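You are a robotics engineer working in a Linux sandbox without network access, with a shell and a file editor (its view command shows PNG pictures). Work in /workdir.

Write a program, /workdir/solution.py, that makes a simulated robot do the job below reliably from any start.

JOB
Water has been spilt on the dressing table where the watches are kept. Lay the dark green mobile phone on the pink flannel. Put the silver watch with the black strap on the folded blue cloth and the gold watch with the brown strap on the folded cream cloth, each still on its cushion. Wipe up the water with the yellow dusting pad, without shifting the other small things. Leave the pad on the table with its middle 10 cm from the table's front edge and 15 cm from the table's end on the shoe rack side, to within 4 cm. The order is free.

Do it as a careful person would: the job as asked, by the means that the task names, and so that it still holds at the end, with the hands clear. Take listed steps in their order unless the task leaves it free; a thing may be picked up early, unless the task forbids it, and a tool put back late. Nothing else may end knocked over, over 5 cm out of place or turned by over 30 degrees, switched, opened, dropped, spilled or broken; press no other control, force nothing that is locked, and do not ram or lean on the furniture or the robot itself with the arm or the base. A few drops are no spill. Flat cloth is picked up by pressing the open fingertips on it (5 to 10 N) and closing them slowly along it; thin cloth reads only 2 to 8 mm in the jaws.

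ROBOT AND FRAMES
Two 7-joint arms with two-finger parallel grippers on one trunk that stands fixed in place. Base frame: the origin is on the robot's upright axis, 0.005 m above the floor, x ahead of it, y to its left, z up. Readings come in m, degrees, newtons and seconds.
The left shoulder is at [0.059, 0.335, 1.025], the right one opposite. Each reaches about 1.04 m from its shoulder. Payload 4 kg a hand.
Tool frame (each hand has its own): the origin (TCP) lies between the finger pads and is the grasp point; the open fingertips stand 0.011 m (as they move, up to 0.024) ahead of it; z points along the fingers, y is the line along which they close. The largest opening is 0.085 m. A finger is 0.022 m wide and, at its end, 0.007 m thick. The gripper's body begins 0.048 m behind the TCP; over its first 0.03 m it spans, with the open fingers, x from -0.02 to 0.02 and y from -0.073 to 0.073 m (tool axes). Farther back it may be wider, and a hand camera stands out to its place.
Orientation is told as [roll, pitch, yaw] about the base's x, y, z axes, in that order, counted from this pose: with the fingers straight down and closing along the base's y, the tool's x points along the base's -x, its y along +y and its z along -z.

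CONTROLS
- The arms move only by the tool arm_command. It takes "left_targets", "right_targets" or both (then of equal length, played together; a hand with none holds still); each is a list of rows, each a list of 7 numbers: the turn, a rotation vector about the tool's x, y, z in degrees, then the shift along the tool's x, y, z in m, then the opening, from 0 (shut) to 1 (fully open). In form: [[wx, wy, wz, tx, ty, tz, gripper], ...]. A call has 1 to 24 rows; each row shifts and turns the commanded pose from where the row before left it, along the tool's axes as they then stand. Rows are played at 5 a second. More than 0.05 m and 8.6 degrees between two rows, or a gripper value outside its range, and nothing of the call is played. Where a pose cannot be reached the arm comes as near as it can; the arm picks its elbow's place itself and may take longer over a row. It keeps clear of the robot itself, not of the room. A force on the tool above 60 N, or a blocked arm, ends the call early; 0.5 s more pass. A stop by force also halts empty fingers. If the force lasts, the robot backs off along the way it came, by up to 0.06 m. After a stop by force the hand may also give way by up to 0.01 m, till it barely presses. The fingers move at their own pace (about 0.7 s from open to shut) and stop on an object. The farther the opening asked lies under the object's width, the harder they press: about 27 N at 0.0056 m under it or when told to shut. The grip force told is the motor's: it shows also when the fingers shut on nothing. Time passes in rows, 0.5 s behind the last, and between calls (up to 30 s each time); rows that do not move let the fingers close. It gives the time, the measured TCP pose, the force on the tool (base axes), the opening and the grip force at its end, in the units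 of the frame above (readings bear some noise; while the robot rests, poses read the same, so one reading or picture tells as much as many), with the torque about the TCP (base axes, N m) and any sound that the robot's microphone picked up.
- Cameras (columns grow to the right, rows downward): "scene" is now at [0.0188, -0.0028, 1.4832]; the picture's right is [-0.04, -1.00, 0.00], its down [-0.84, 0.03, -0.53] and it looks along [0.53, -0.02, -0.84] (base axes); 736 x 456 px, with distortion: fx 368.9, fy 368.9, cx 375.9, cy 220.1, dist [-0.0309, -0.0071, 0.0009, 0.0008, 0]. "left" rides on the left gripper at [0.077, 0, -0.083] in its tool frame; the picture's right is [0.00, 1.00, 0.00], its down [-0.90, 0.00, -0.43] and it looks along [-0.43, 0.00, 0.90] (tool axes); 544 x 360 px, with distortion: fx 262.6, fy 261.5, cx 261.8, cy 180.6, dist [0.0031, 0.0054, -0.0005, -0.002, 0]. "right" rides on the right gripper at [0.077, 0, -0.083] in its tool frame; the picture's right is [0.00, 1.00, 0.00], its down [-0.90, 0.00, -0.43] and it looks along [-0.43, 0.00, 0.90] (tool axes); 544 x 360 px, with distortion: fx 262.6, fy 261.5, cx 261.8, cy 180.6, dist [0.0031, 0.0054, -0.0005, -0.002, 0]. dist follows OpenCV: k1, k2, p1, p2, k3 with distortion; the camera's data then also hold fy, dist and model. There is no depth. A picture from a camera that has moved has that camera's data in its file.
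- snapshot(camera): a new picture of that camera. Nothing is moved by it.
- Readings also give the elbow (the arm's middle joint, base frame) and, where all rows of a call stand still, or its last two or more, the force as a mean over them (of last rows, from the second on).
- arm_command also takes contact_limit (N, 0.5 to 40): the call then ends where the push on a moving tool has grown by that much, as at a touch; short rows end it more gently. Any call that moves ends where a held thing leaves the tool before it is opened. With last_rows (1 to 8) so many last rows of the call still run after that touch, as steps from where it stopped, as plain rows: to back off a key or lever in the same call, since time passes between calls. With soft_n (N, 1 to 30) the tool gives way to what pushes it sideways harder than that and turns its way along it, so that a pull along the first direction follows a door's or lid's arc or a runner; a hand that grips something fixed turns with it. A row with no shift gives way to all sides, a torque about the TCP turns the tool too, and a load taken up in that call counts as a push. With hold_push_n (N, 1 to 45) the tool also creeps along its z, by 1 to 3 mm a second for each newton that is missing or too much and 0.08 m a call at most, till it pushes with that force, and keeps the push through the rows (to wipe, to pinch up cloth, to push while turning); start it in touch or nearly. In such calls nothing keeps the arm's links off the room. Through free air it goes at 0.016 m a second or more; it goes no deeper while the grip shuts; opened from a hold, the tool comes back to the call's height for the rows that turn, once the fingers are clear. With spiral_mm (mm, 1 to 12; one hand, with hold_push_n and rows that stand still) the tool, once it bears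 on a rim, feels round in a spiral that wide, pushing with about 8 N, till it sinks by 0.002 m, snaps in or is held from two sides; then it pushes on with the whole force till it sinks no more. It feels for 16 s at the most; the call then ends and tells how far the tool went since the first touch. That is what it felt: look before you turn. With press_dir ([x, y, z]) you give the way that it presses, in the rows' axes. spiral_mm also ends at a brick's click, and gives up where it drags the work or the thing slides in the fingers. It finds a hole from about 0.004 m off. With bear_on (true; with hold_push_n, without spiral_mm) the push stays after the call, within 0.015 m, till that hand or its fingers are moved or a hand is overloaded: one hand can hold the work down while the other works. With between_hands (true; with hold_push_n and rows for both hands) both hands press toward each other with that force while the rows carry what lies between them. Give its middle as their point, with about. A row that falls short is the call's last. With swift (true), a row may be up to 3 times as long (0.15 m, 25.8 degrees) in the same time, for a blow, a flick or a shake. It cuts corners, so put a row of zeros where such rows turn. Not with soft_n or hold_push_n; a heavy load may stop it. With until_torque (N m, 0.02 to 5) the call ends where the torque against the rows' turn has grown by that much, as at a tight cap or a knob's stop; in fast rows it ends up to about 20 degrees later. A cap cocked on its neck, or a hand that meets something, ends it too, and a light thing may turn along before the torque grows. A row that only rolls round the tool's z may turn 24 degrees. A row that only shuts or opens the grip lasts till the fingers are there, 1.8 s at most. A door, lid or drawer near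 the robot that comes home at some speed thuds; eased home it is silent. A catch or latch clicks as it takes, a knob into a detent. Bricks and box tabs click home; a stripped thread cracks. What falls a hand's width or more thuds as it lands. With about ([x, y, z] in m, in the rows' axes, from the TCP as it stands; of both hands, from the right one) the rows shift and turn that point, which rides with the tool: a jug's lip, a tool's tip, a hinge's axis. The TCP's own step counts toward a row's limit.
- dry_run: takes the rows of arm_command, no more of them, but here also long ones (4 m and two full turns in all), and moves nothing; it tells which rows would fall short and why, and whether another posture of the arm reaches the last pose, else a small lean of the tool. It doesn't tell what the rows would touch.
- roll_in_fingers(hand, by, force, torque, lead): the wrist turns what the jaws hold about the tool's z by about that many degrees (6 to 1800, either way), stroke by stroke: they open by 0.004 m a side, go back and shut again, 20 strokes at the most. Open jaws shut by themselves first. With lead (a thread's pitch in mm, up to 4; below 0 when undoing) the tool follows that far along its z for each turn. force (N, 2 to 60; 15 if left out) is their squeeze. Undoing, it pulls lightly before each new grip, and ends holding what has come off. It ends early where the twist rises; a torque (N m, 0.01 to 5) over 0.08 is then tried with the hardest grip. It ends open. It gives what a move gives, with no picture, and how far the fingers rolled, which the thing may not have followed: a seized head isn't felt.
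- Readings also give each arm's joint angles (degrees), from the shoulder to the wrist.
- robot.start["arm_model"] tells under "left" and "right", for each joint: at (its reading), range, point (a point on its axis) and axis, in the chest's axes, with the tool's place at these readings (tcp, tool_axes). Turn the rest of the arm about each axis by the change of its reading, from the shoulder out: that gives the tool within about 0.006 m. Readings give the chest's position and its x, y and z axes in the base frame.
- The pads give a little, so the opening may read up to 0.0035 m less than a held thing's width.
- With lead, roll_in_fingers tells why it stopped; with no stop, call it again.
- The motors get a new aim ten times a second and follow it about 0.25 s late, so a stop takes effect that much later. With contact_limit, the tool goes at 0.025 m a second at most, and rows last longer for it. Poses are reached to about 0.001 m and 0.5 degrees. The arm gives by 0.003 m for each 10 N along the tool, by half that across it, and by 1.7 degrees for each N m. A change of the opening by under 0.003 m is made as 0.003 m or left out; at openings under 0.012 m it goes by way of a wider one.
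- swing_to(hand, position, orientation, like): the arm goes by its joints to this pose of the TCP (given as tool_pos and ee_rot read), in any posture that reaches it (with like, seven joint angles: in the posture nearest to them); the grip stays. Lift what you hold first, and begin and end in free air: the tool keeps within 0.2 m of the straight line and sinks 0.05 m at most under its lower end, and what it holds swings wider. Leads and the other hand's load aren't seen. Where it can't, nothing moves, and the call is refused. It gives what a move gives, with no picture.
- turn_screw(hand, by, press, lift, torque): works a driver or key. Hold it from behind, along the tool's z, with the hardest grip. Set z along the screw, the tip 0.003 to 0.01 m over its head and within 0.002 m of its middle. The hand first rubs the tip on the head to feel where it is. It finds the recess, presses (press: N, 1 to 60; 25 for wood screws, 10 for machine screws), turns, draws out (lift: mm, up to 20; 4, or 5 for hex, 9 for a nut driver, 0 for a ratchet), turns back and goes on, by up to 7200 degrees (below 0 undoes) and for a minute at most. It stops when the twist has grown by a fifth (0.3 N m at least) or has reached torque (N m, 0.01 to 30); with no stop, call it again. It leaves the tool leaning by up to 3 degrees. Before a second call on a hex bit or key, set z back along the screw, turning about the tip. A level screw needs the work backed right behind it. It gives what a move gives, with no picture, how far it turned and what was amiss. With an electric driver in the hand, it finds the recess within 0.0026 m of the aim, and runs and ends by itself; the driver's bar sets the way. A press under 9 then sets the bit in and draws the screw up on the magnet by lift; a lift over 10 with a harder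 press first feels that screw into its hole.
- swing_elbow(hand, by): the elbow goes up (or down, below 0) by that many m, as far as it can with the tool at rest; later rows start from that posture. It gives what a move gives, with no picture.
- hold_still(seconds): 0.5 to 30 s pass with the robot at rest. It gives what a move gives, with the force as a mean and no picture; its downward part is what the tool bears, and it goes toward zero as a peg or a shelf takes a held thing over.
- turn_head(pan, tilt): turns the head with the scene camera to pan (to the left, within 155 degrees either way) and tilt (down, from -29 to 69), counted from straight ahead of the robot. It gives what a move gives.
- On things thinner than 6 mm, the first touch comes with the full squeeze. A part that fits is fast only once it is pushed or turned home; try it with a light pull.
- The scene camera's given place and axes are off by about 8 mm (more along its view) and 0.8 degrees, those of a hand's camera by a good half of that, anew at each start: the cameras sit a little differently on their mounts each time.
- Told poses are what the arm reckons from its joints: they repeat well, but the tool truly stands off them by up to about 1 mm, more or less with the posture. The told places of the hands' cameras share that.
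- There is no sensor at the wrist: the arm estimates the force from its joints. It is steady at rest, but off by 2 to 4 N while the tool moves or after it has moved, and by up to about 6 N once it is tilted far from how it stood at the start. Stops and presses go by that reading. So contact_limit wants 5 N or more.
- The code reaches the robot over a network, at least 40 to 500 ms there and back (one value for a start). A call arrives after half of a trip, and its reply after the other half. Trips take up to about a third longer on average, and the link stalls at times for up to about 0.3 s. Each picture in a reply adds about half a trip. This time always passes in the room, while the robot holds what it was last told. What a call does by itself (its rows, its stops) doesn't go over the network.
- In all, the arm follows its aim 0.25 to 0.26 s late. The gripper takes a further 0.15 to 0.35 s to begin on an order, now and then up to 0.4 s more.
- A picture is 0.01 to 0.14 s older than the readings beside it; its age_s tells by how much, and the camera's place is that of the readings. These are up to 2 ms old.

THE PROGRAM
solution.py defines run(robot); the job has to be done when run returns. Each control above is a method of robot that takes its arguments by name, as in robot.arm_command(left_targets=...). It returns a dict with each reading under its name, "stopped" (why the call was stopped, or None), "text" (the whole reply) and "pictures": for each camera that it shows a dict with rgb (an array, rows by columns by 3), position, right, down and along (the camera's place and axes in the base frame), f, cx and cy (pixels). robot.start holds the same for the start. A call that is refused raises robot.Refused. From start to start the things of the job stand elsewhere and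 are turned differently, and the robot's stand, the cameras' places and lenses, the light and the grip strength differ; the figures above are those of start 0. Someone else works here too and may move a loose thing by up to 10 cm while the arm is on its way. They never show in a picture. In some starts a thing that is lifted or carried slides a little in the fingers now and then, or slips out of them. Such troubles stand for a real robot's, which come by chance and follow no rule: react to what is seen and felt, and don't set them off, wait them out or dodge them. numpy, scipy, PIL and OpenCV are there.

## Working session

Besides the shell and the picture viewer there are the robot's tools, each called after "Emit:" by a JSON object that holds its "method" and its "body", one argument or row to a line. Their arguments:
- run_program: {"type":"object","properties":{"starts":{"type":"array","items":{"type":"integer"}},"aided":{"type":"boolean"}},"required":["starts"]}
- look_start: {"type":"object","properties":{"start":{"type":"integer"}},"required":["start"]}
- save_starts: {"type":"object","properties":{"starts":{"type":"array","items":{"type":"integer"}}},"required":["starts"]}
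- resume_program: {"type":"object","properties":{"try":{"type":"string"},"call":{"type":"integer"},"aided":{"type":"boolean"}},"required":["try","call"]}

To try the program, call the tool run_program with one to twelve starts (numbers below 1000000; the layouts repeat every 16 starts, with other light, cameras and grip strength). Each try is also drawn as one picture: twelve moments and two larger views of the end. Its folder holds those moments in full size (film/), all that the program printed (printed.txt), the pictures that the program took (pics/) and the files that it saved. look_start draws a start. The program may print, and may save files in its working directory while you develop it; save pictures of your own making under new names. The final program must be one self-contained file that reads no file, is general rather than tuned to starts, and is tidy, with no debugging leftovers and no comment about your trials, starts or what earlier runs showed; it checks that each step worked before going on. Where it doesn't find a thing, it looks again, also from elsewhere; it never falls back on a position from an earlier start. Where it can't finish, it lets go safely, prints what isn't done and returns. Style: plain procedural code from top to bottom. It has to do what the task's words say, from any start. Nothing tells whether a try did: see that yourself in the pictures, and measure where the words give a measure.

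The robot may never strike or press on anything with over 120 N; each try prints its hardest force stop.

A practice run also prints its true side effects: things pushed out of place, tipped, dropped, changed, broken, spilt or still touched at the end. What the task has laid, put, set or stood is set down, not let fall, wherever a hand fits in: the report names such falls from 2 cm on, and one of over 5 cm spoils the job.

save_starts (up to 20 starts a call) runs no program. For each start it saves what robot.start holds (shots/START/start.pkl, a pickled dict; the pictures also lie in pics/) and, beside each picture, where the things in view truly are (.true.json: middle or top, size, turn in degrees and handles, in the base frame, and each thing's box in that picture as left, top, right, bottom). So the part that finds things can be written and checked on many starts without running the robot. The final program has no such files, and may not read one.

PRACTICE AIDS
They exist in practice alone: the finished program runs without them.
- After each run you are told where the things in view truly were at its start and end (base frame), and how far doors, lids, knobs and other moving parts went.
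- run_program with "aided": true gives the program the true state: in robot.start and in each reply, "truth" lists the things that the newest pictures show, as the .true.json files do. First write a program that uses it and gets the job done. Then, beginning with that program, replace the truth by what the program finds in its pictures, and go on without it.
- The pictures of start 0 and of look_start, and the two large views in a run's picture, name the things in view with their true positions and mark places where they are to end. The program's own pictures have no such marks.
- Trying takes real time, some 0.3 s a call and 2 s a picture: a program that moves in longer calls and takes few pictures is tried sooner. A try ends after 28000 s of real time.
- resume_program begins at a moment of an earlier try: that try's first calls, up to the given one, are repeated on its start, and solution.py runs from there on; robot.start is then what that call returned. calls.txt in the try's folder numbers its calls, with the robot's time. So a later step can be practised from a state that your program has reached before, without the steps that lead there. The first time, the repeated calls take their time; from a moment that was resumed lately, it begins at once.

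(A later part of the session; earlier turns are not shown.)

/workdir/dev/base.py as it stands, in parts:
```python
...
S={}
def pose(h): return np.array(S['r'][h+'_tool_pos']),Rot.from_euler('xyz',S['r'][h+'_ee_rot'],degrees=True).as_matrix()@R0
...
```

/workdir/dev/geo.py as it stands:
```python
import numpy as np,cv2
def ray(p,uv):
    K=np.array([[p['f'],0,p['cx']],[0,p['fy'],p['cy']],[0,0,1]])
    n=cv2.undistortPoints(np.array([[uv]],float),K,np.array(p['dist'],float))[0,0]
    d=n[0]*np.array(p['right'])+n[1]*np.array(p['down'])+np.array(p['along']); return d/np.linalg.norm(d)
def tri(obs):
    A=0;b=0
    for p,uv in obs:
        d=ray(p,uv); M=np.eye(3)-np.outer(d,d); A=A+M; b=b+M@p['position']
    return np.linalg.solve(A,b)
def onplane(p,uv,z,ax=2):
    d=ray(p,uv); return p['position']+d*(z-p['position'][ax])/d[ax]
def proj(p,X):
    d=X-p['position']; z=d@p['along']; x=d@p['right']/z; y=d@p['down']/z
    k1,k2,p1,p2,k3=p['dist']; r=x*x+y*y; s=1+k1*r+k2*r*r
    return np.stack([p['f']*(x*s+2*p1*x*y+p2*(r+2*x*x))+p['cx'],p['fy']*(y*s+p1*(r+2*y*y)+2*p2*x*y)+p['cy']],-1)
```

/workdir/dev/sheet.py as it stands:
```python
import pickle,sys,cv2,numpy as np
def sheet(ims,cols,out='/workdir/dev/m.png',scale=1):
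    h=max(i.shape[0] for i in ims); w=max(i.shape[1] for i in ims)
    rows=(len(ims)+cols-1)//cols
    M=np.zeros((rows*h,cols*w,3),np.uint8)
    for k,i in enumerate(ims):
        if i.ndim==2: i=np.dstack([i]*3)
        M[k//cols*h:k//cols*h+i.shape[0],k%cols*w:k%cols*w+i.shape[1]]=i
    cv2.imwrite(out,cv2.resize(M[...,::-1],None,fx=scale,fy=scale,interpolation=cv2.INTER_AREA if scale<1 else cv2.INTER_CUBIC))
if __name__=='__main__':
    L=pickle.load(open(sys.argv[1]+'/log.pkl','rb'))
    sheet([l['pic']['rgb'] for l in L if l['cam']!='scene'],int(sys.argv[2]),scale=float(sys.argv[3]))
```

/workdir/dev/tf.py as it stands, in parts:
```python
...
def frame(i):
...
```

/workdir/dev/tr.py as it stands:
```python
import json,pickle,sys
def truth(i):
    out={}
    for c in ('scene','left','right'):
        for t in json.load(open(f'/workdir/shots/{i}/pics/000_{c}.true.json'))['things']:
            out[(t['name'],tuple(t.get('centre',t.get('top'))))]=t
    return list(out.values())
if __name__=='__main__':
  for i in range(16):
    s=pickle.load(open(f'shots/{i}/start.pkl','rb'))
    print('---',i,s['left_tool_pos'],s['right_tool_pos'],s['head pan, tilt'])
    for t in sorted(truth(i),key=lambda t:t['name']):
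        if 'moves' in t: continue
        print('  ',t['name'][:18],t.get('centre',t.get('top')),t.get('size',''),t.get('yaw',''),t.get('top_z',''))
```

View /workdir/dev/m.png

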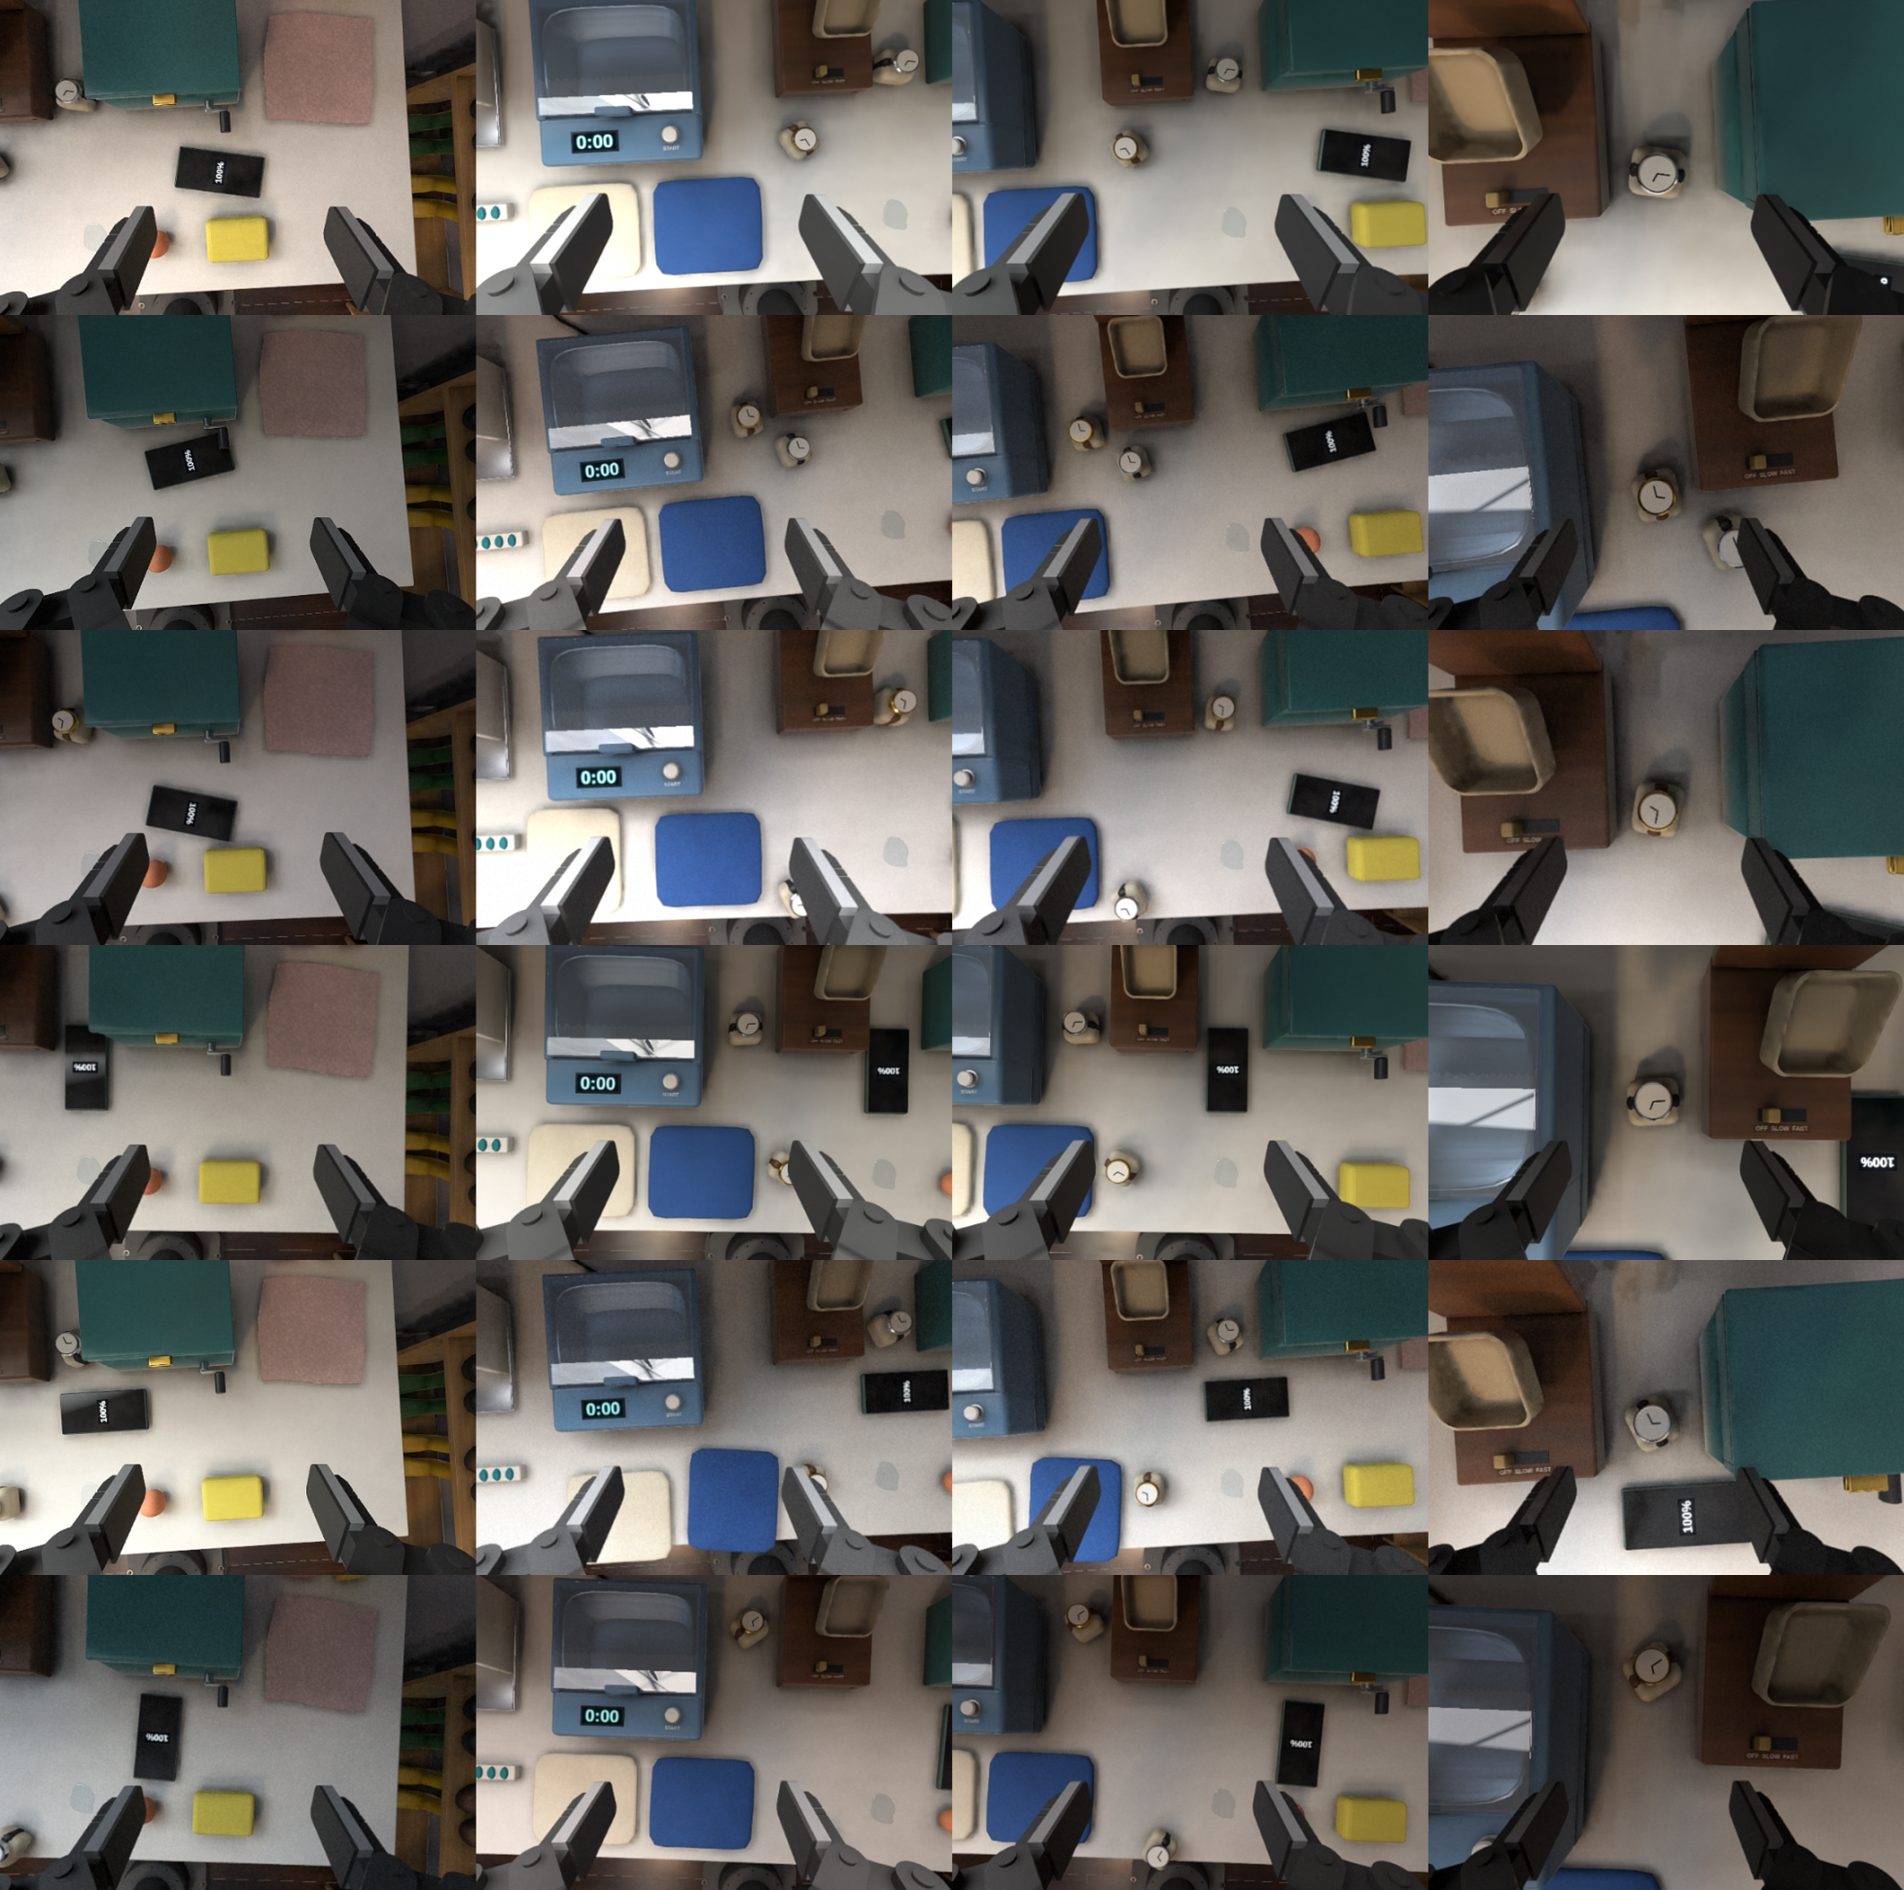

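```bash
cd /workdir && cat > dev/cal.py <<'E'
import pickle,sys,numpy as np,cv2,time,glob
sys.path.insert(0,'/workdir/dev')
from sheet import sheet
from geo import *
from base import *
from scipy import ndimage, optimize
def tip(w): return np.sqrt(0.057**2-(w/2-0.0062)**2)-0.033
def edges(w):
    t=tip(w); E=[]
    for s in (1,-1):
        c=np.array([[0.011,s*(w/2+0.007),t],[0.011,s*w/2,t],[-0.011,s*w/2,t],[-0.011,s*w/2,t-0.03]])
        for a,b in zip(c,c[1:]):
            for f in np.linspace(0.2,0.8,8): E.append((a+(b-a)*f,s*(b-a)/np.linalg.norm(b-a)))
    return np.array(E)
def calib(l):
    S['r']=l['read']; p,R=pose(l['cam']); pic=l['pic']
    E=edges(l['read'][l['cam']+'_gripper_width']); X=p+E[:,0]@R.T
    d=proj(pic,X+1e-4*E[:,1]@R.T)-proj(pic,X); d/=np.linalg.norm(d,axis=1)[:,None]; n=np.c_[-d[:,1],d[:,0]]
    g=np.sqrt(pic['rgb'].max(2).astype(np.float32)); g=cv2.GaussianBlur(g,(0,0),0.8)
    def score(o,k):
        uv=proj(pic,X-o[...,None,:])
        f=lambda q:ndimage.map_coordinates(g,[q[...,1],q[...,0]],order=1,mode='nearest')
        return np.tanh((f(uv+k*n)-f(uv-k*n))/4).mean(-1)
    A=np.array([pic['right'],pic['down'],pic['along']])
    G=np.mgrid[-.016:.0161:.0007,-.016:.0161:.0007,-.024:.0241:.0015].reshape(3,-1).T@A
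    s=score(G,2); o=G[s.argmax()]
    r=optimize.minimize(lambda o:-score(o,1),o,method='Nelder-Mead',options=dict(initial_simplex=o+np.vstack([np.zeros(3),np.eye(3)*5e-4]),xatol=2e-5))
    return r.x,s.max(),proj(pic,X-r.x),R
if __name__=='__main__':
    ims=[]
    for s in (16,17,18,24,25,30):
        D=pickle.load(open(f'/workdir/runs/007_start{s}/log.pkl','rb')); L=D['log']; out=[]
        for k in range(1,8):
            o,sc,uv,R=calib(L[k]); out.append((R.T@o,sc))
            if k in(1,4):
                im=cv2.resize(L[k]['pic']['rgb'],None,fx=2,fy=2)
                for q in uv: cv2.circle(im,tuple(((q+.5)*2).astype(int)),1,(255,0,0),-1)
                ims.append(im[420:680,220:900])
        print(s,' '.join(f'{(o*1000).round(1)} {sc:.2f}' for o,sc in out))
        for k in range(1,8):
            S['r']=L[k]['read']; p,R=pose(L[k]['cam'])
            L[k]['raw']=L[k]['pic']['position']; L[k]['pic']['position']=L[k]['raw']+R@max(out[:3] if k<4 else out[3:],key=lambda a:a[1])[0]
        pickle.dump(D,open(f'/workdir/dev/d{s}.pkl','wb'))
    sheet(ims[:4],2)
E
time python3 dev/cal.py
```

```text
16 [ 1.  -5.8  5.3] 0.79 [ 1.  -5.7  4.6] 0.77 [ 1.4 -5.2  4.4] 0.62 [-11.7  -2.   11.4] 0.65 [-11.   -2.5  10.8] 0.53 [-11.5  -2.   10.5] 0.59 [-9.4 -2.  11.5] 0.68
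17 [ 4.5 -1.4 -3.3] 0.81 [ 5.4 -2.4 -4.1] 0.75 [ 5.5 -1.7 -4.7] 0.63 [ 3.8 -1.7  0.2] 0.70 [ 2.5 -1.4 -1.6] 0.60 [ 4.6 -0.2 -1.3] 0.72 [ 18.2  -9.3 -19.4] 0.49
18 [-1.8 -2.5  6.1] 0.77 [-2.3 -2.4  6.3] 0.69 [-1.9 -2.3  5.9] 0.61 [ 1.  -0.6  7.8] 0.58 [ 0.4 -0.6  7.9] 0.55 [ 23.2  13.2 -17. ] 0.40 [-2.  -0.9  8.4] 0.61
24 [ 0.3 -1.3  0.8] 0.76 [-0.1 -1.6  1.4] 0.71 [ 0.4 -1.2 -0.1] 0.61 [-4.5 -1.4  2.1] 0.64 [ 0.7 -4.1 -1. ] 0.58 [ 12.4  -9.3 -17.4] 0.52 [-3.8 -1.9  2. ] 0.66
25 [2.6 1.3 0.8] 0.84 [2.8 0.3 1.7] 0.82 [3.4 1.8 0.1] 0.66 [ 4.9 -0.6 -2.2] 0.64 [ 8.9 -2.4 -1.3] 0.62 [ 7.1  0.  -1.8] 0.48 [ 7.8 -1.1 -1.8] 0.61
30 [4.  0.5 4.5] 0.72 [4.1 0.6 4.2] 0.73 [4.3 0.  4.3] 0.60 [ 3.1  3.1 -0. ] 0.70 [ 8.8 -0.6 -3. ] 0.62 [ 19.8  11.8 -17.7] 0.39 [ 17.7  -1.7 -15.1] 0.56
real	0m15.937s
user	0m12.971s
sys	0m2.955s
```

View /workdir/dev/m.png

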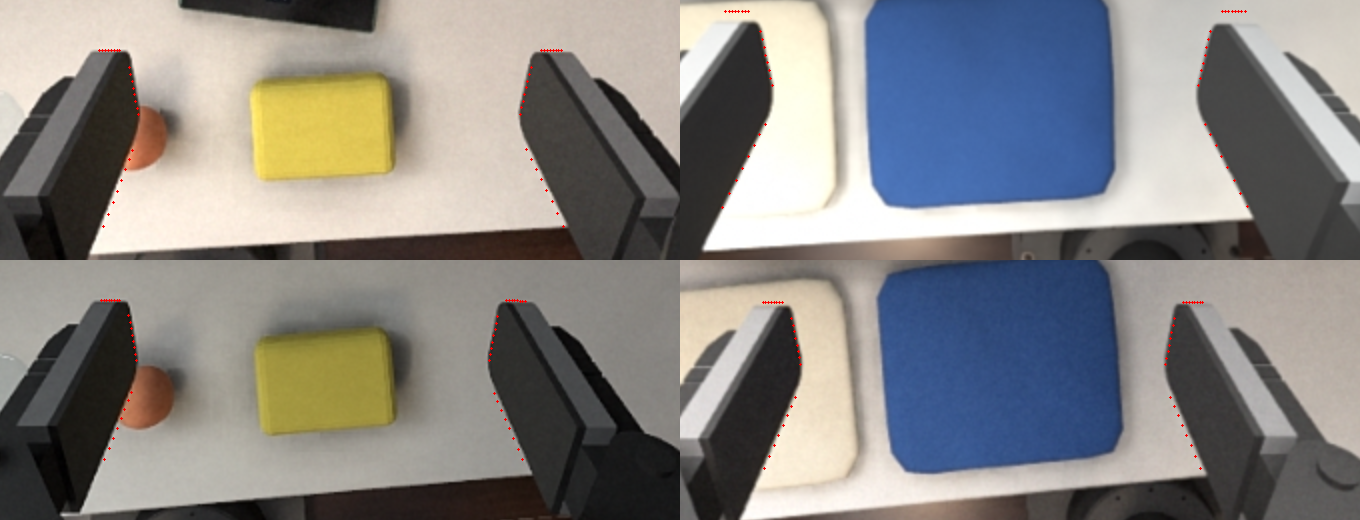

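```bash
cd /workdir && cat > dev/cal2.py <<'E'
import pickle,sys,numpy as np,cv2,time,glob
sys.path.insert(0,'/workdir/dev')
from sheet import sheet
from geo import *
from base import *
ims=[]
for s,k in((16,1),(16,4),(25,1),(17,4)):
    L=pickle.load(open(f'/workdir/dev/d{s}.pkl','rb'))['log']; l=L[k]
    S['r']=l['read']; p,R=pose(l['cam'])
    for sg in (-1,):
        a,b=np.meshgrid(np.arange(-0.035,0.025,0.00013),np.arange(0.03,-0.025,-0.00013))
        uv=proj(l['pic'],p+a[...,None]*R[:,2]+b[...,None]*R[:,0]-sg*0.04265*R[:,1]).astype(np.float32)
        im=cv2.remap((255*(l['pic']['rgb']/255)**0.7).astype(np.uint8),uv[...,0],uv[...,1],cv2.INTER_CUBIC)
        for v in np.arange(-0.03,0.021,0.01): im[::4,int((v+0.035)/0.00013)]=(255,0,0)
        for v in np.arange(-0.02,0.021,0.01): im[int((0.03-v)/0.00013),::4]=(255,0,0)
        ims.append(im)
sheet(ims,4)
E
python3 dev/cal2.py
```

```text
(no output)
```

View /workdir/dev/m.png

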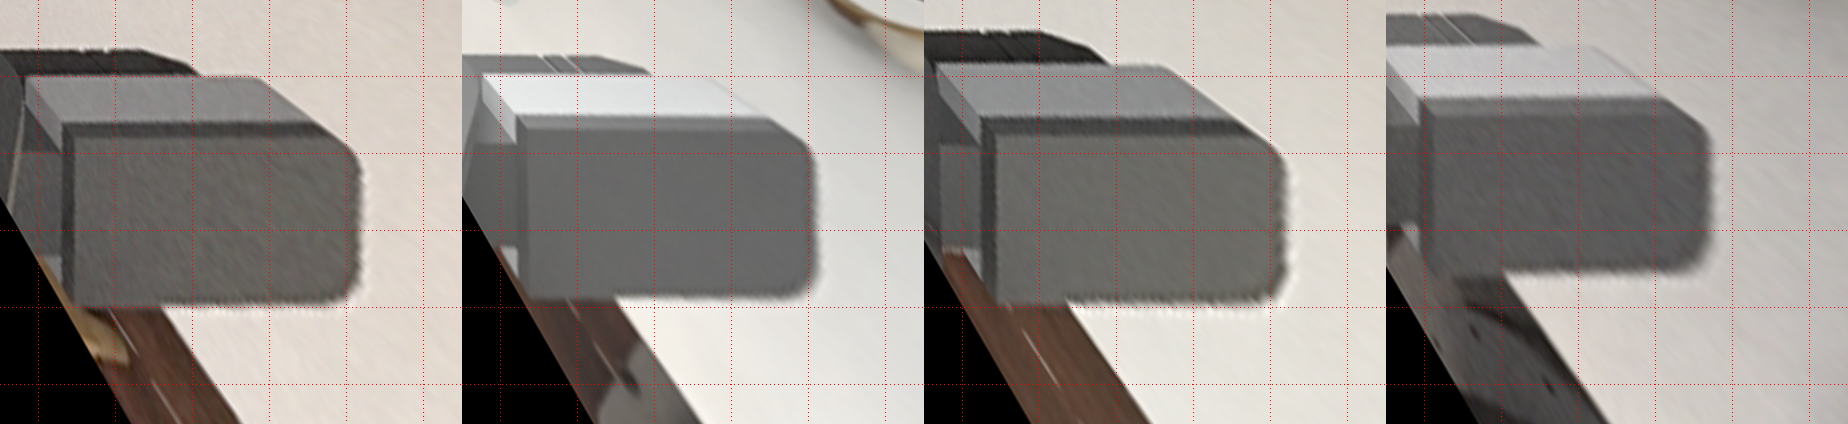

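```bash
cd /workdir && python3 - <<'E'
s=open('dev/cal.py').read()
a=s.index("        c=np.array([[0.011"); b=s.index("    return np.array(E)")
s=s[:a]+"""        y=s*w/2; y2=s*(w/2+0.0013)
        for a,b in np.array([[[0.011,y2,t-0.03],[0.011,y2,t-0.003]],[[0.007,y,t],[-0.007,y,t]],[[-0.011,y,t-0.004],[-0.011,y,t-0.025]]]):
            for f in np.linspace(0,1,8): E.append((a+(b-a)*f,s*(b-a)/np.linalg.norm(b-a)))
"""+s[b:]
open('dev/cal.py','w').write(s)
E
python3 dev/cal.py
cat > dev/ov.py <<'E'
import pickle,sys,numpy as np,cv2,itertools
sys.path.insert(0,'/workdir/dev')
from sheet import sheet
from geo import *
from tf import frame
B=[(0.29,0.42,0.255,0.445,0,0.092),(0.232,0.29,0.275,0.31,0.027,0.045),(0.278,0.29,0.335,0.365,0.07,0.09),
(0.28,0.45,0.555,0.685,0,0.042),(0.438,0.45,0.555,0.685,0,0.125),(0.328,0.41,0.585,0.655,0.04,0.11),
(0.19,0.392,0.802,0.998,0,0.095)]
ims=[]
L10=pickle.load(open('/workdir/runs/004_start10/log.pkl','rb'))
for s,k in((17,1),(17,5),(30,4),(25,5),(10,7),(10,6)):
    if s==10: l=L10[k]; z=0.7565; l['pic']['position']=l['pic']['position']+[-0.003,-0.0025,0]
    else: D=pickle.load(open(f'/workdir/dev/d{s}.pkl','rb')); l=D['log'][k]; z=D['z']+0.0005
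    o,yaw,R=frame(s%16)
    im=cv2.resize((255*(l['pic']['rgb']/255)**0.6).astype(np.uint8),None,fx=1.75,fy=1.75,interpolation=cv2.INTER_CUBIC)
    for b in B:
        C=np.array(list(itertools.product(b[:2],b[2:4],b[4:])))
        X=np.c_[C[:,:2]@R.T+o,C[:,2]+z]; uv=(proj(l['pic'],X)+.5)*1.75-.5
        for i in range(8):
            for j in (1,2,4):
                if not i&j: cv2.line(im,tuple(uv[i].round().astype(int)),tuple(uv[i|j].round().astype(int)),(255,255,0),1)
    ims.append(im[:380] if k!=7 else im[130:510])
sheet(ims,2)
E
python3 dev/ov.py
```

```text
16 [-0.6 -5.8  4.4] 0.85 [-0.8 -5.8  4. ] 0.84 [-0.8 -5.4  4. ] 0.73 [-11.6  -2.1  11.6] 0.88 [-11.2  -2.5  10.7] 0.79 [-11.3  -2.   10.7] 0.67 [-11.7  -2.   11.6] 0.82
17 [ 3.  -1.5 -4.2] 0.82 [ 3.9 -2.4 -4.8] 0.80 [ 3.6 -1.9 -5.4] 0.73 [ 2.6 -1.8 -0.4] 0.88 [ 2.5 -1.4 -1.6] 0.77 [ 2.5 -0.5 -1.7] 0.78 [ 2.2 -1.5 -1.3] 0.54
18 [-4.  -2.8  5.6] 0.83 [-4.1 -2.8  5.6] 0.79 [-4.1 -2.6  5.5] 0.72 [-1.7 -0.3  7.8] 0.80 [-2.  -0.1  7.9] 0.76 [-1.7  0.3  7.5] 0.40 [-2.4 -0.8  8. ] 0.66
24 [-1.6 -1.6  0.4] 0.80 [-1.8 -1.7  0.8] 0.79 [-1.9 -1.  -0.5] 0.73 [-4.2 -1.4  2.3] 0.84 [-3.9 -2.3  2.3] 0.74 [-3.5 -1.   1.4] 0.56 [-3.8 -1.9  2.1] 0.82
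25 [ 1.3  1.2 -0.1] 0.85 [1.4 0.3 0.7] 0.86 [ 1.2  1.5 -0.3] 0.73 [ 5.  -0.6 -2.2] 0.84 [ 6.4 -1.9 -1.6] 0.82 [ 5.1 -0.5 -2.2] 0.48 [ 5.3 -0.8 -2. ] 0.77
30 [2.1 0.2 3.9] 0.79 [2.2 0.2 3.8] 0.81 [ 2.3 -0.3  3.9] 0.67 [3.3 3.  0.1] 0.88 [4.2 1.  0.1] 0.75 [3.3 2.9 0.7] 0.40 [ 4.   4.  -0.5] 0.55
```

View /workdir/dev/m.png

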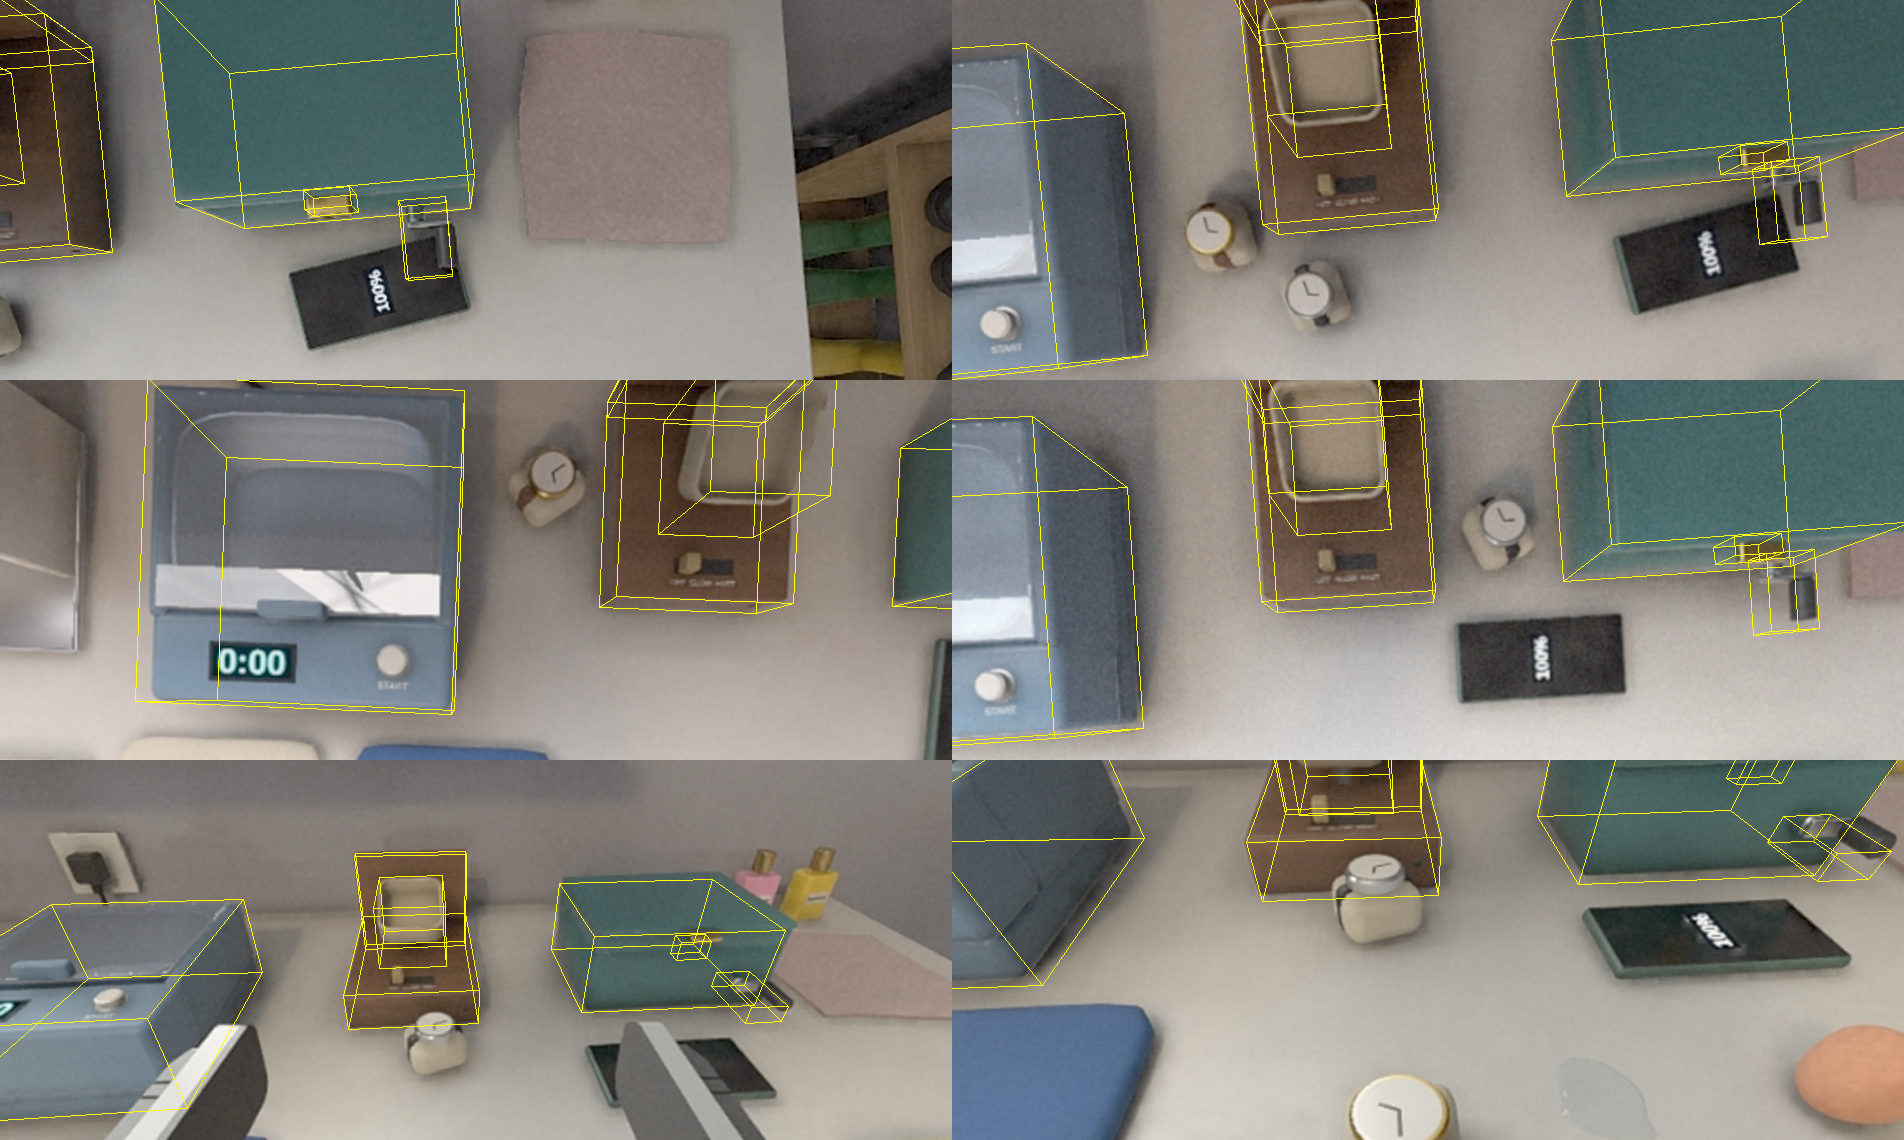

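```bash
cd /workdir && cat > dev/col.py <<'E'
import pickle,sys,numpy as np,cv2,collections
sys.path.insert(0,'/workdir/dev')
from geo import *
from tf import frame
from tr import truth
ST=collections.defaultdict(list)
def add(s,pic,z,tag):
    o,yaw,R=frame(s%16); T=truth(s%16)
    cl=sorted([R.T@(t['centre'][:2]-o) for t in T if t['name']=='polishing cloth'],key=lambda c:c[1])
    ph=[R.T@(t['centre'][:2]+0.04*np.array([-np.sin(np.radians(t['yaw'])),np.cos(np.radians(t['yaw']))])-o) for t in T if 'phone' in t['name']][0]
    rgb=cv2.blur(pic['rgb'].astype(np.float32),(5,5))
    def at(u,v,h):
        q=proj(pic,np.r_[o+R@[u,v],z+h]).round().astype(int)
        if 0<=q[0]<rgb.shape[1] and 0<=q[1]<rgb.shape[0] and (tag=='s' or q[1]<215 or 190<q[0]<340): return rgb[q[1],q[0]]
    tb=np.array([c for c in [at(u,v,0) for u in np.arange(0.01,0.28,0.01) for v in np.arange(0.02,1.1,0.02)] if c is not None])
    ok=(tb.min(1)>0.7*tb.max(1))&(tb.max(1)<250)&(tb.max(1)>0.5*np.median(tb)); w=np.median(tb[ok]/tb[ok].mean(1,keepdims=True),0); lv=np.median(tb[ok])
    for n,p in dict(pad=(.075,.27,.03),sponge=(.074,.397,.03),flannel=(.337,.122,0),jewel=(.33,.40,.09),winder=(.3,.575,.042),winder2=(.35,.675,.042),cleaner=(.205,.88,.09),lid=(.3,.85,.09),blue=(cl[0][0]+.04,cl[0][1]-.04,.012),cream=(cl[1][0]+.05,cl[1][1]+.03,.012),phone=(*ph,.009),tback=(.42,.5,0),tback2=(.4,.77,0),tright=(.3,.015,0),tfront=(.03,.35,0),tleft=(.16,1.05,0),water=(.072,.5,0)).items():
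        c=at(*p)
        if c is not None:
            c=c/w; ST[n+' '+tag].append([np.log((c[0]+4)/(c[1]+4)),np.log((c[2]+4)/(c[1]+4)),c.max()/lv])
    ST['white '+tag].append([np.log(w[0]/w[1]),np.log(w[2]/w[1]),lv/255])
for s in (16,17,18,24,25,30):
    D=pickle.load(open(f'/workdir/dev/d{s}.pkl','rb'))
    for l in D['log'][1:6]: add(s,l['pic'],D['z'],'h')
    add(s,D['log'][0]['pic'],D['z'],'s')
for n in sorted(ST):
    a=np.array(ST[n]); print(f'{n:11s}',len(a),*[np.percentile(a[:,k],[0,50,100]).round(2) for k in range(3)])
E
python3 dev/col.py; python3 - <<'E'
import pickle,sys,numpy as np,cv2
sys.path.insert(0,'/workdir/dev')
from sheet import sheet
from geo import *
ims=[]
for s in (16,17,18,24,25,30):
    p=pickle.load(open(f'/workdir/dev/d{s}.pkl','rb'))['log'][0]['pic']
    x,y=np.mgrid[1.1:0.38:-0.002,0.75:-0.8:-0.002]
    uv=proj(p,np.dstack([x,y,x*0+0.76])).astype(np.float32)
    ims.append(cv2.remap(p['rgb'],uv[...,0],uv[...,1],cv2.INTER_LINEAR))
sheet(ims,2)
E
```

```text
blue h      6 [-0.5  -0.49 -0.46] [0.53 0.55 0.56] [0.84 0.9  0.93]
blue s      6 [-0.48 -0.46 -0.45] [0.52 0.53 0.55] [0.8  0.83 0.87]
cleaner h   6 [-0.29 -0.28 -0.28] [0.22 0.24 0.24] [1.02 1.07 1.1 ]
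cleaner s   6 [-0.23 -0.22 -0.21] [0.18 0.2  0.21] [0.83 0.9  1.  ]
cream s     6 [-0.    0.01  0.02] [-0.08 -0.07 -0.04] [1.39 1.44 1.52]
flannel h   8 [0.14 0.17 0.18] [-0.02 -0.02  0.03] [0.57 0.67 0.71]
flannel s   6 [0.16 0.18 0.19] [-0.03 -0.02 -0.02] [0.62 0.64 0.66]
jewel h     14 [-0.62 -0.6  -0.53] [0.03 0.04 0.1 ] [0.3  0.37 0.41]
jewel s     6 [-0.6  -0.59 -0.58] [0.02 0.03 0.06] [0.35 0.37 0.38]
lid h       10 [-0.14 -0.11 -0.09] [0.11 0.14 0.16] [0.46 0.59 0.76]
lid s       6 [-0.12 -0.1  -0.09] [0.12 0.13 0.15] [0.56 0.63 0.67]
pad h       14 [0.04 0.06 0.07] [-0.78 -0.77 -0.73] [1.03 1.15 1.21]
pad s       6 [0.05 0.06 0.06] [-0.77 -0.76 -0.74] [1.06 1.1  1.13]
phone h     24 [-0.03  0.03  0.08] [-0.02  0.04  0.09] [0.08 0.14 0.2 ]
phone s     6 [-0.05  0.01  0.04] [-0.04  0.01  0.02] [0.1  0.11 0.14]
sponge h    2 [0.42 0.44 0.46] [-0.28 -0.28 -0.27] [1.09 1.14 1.19]
sponge s    6 [0.26 0.38 0.43] [-0.28 -0.24 -0.13] [0.83 1.28 1.32]
tback h     19 [-0.67  0.04  0.07] [-0.07 -0.02  0.05] [0.37 0.59 0.74]
tback s     6 [-0.    0.02  0.05] [-0.05 -0.    0.02] [0.44 0.5  0.58]
tback2 h    12 [0.01 0.07 0.11] [-0.11 -0.06 -0.02] [0.47 0.59 0.65]
tback2 s    6 [-0.    0.01  0.04] [-0.05 -0.    0.02] [0.32 0.39 0.55]
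tfront h    13 [-0.03 -0.01  0.01] [-0.02 -0.01  0.01] [1.18 1.31 1.35]
tfront s    6 [-0. -0.  0.] [-0.01 -0.   -0.  ] [1.17 1.19 1.22]
tleft h     3 [-0.02 -0.01  0.01] [-0.03 -0.    0.02] [1.16 1.16 1.29]
tleft s     6 [-0.01  0.02  0.02] [-0.08 -0.06  0.  ] [1.32 1.39 1.45]
tright h    6 [0.02 0.03 0.03] [-0.03 -0.01  0.  ] [0.72 0.76 0.83]
tright s    6 [0.02 0.04 0.11] [-0.02 -0.01 -0.01] [0.66 0.71 0.74]
water h     10 [-0.05 -0.04 -0.03] [0.01 0.02 0.03] [1.15 1.23 1.29]
water s     6 [-0.04 -0.02 -0.01] [0.01 0.02 0.02] [1.2  1.23 1.26]
white h     30 [-0.01  0.04  0.08] [-0.07 -0.05 -0.  ] [0.46 0.58 0.74]
white s     6 [0.01 0.03 0.04] [-0.06 -0.05 -0.03] [0.53 0.61 0.63]
winder h    20 [0.15 0.34 0.4 ] [-0.33 -0.25 -0.07] [0.33 0.38 0.44]
winder s    6 [0.27 0.33 0.37] [-0.29 -0.26 -0.17] [0.23 0.29 0.32]
winder2 h   12 [0.37 0.4  0.45] [-0.39 -0.34 -0.32] [0.32 0.35 0.39]
winder2 s   6 [0.04 0.11 0.36] [-0.31 -0.08 -0.04] [0.25 0.4  0.53]
```

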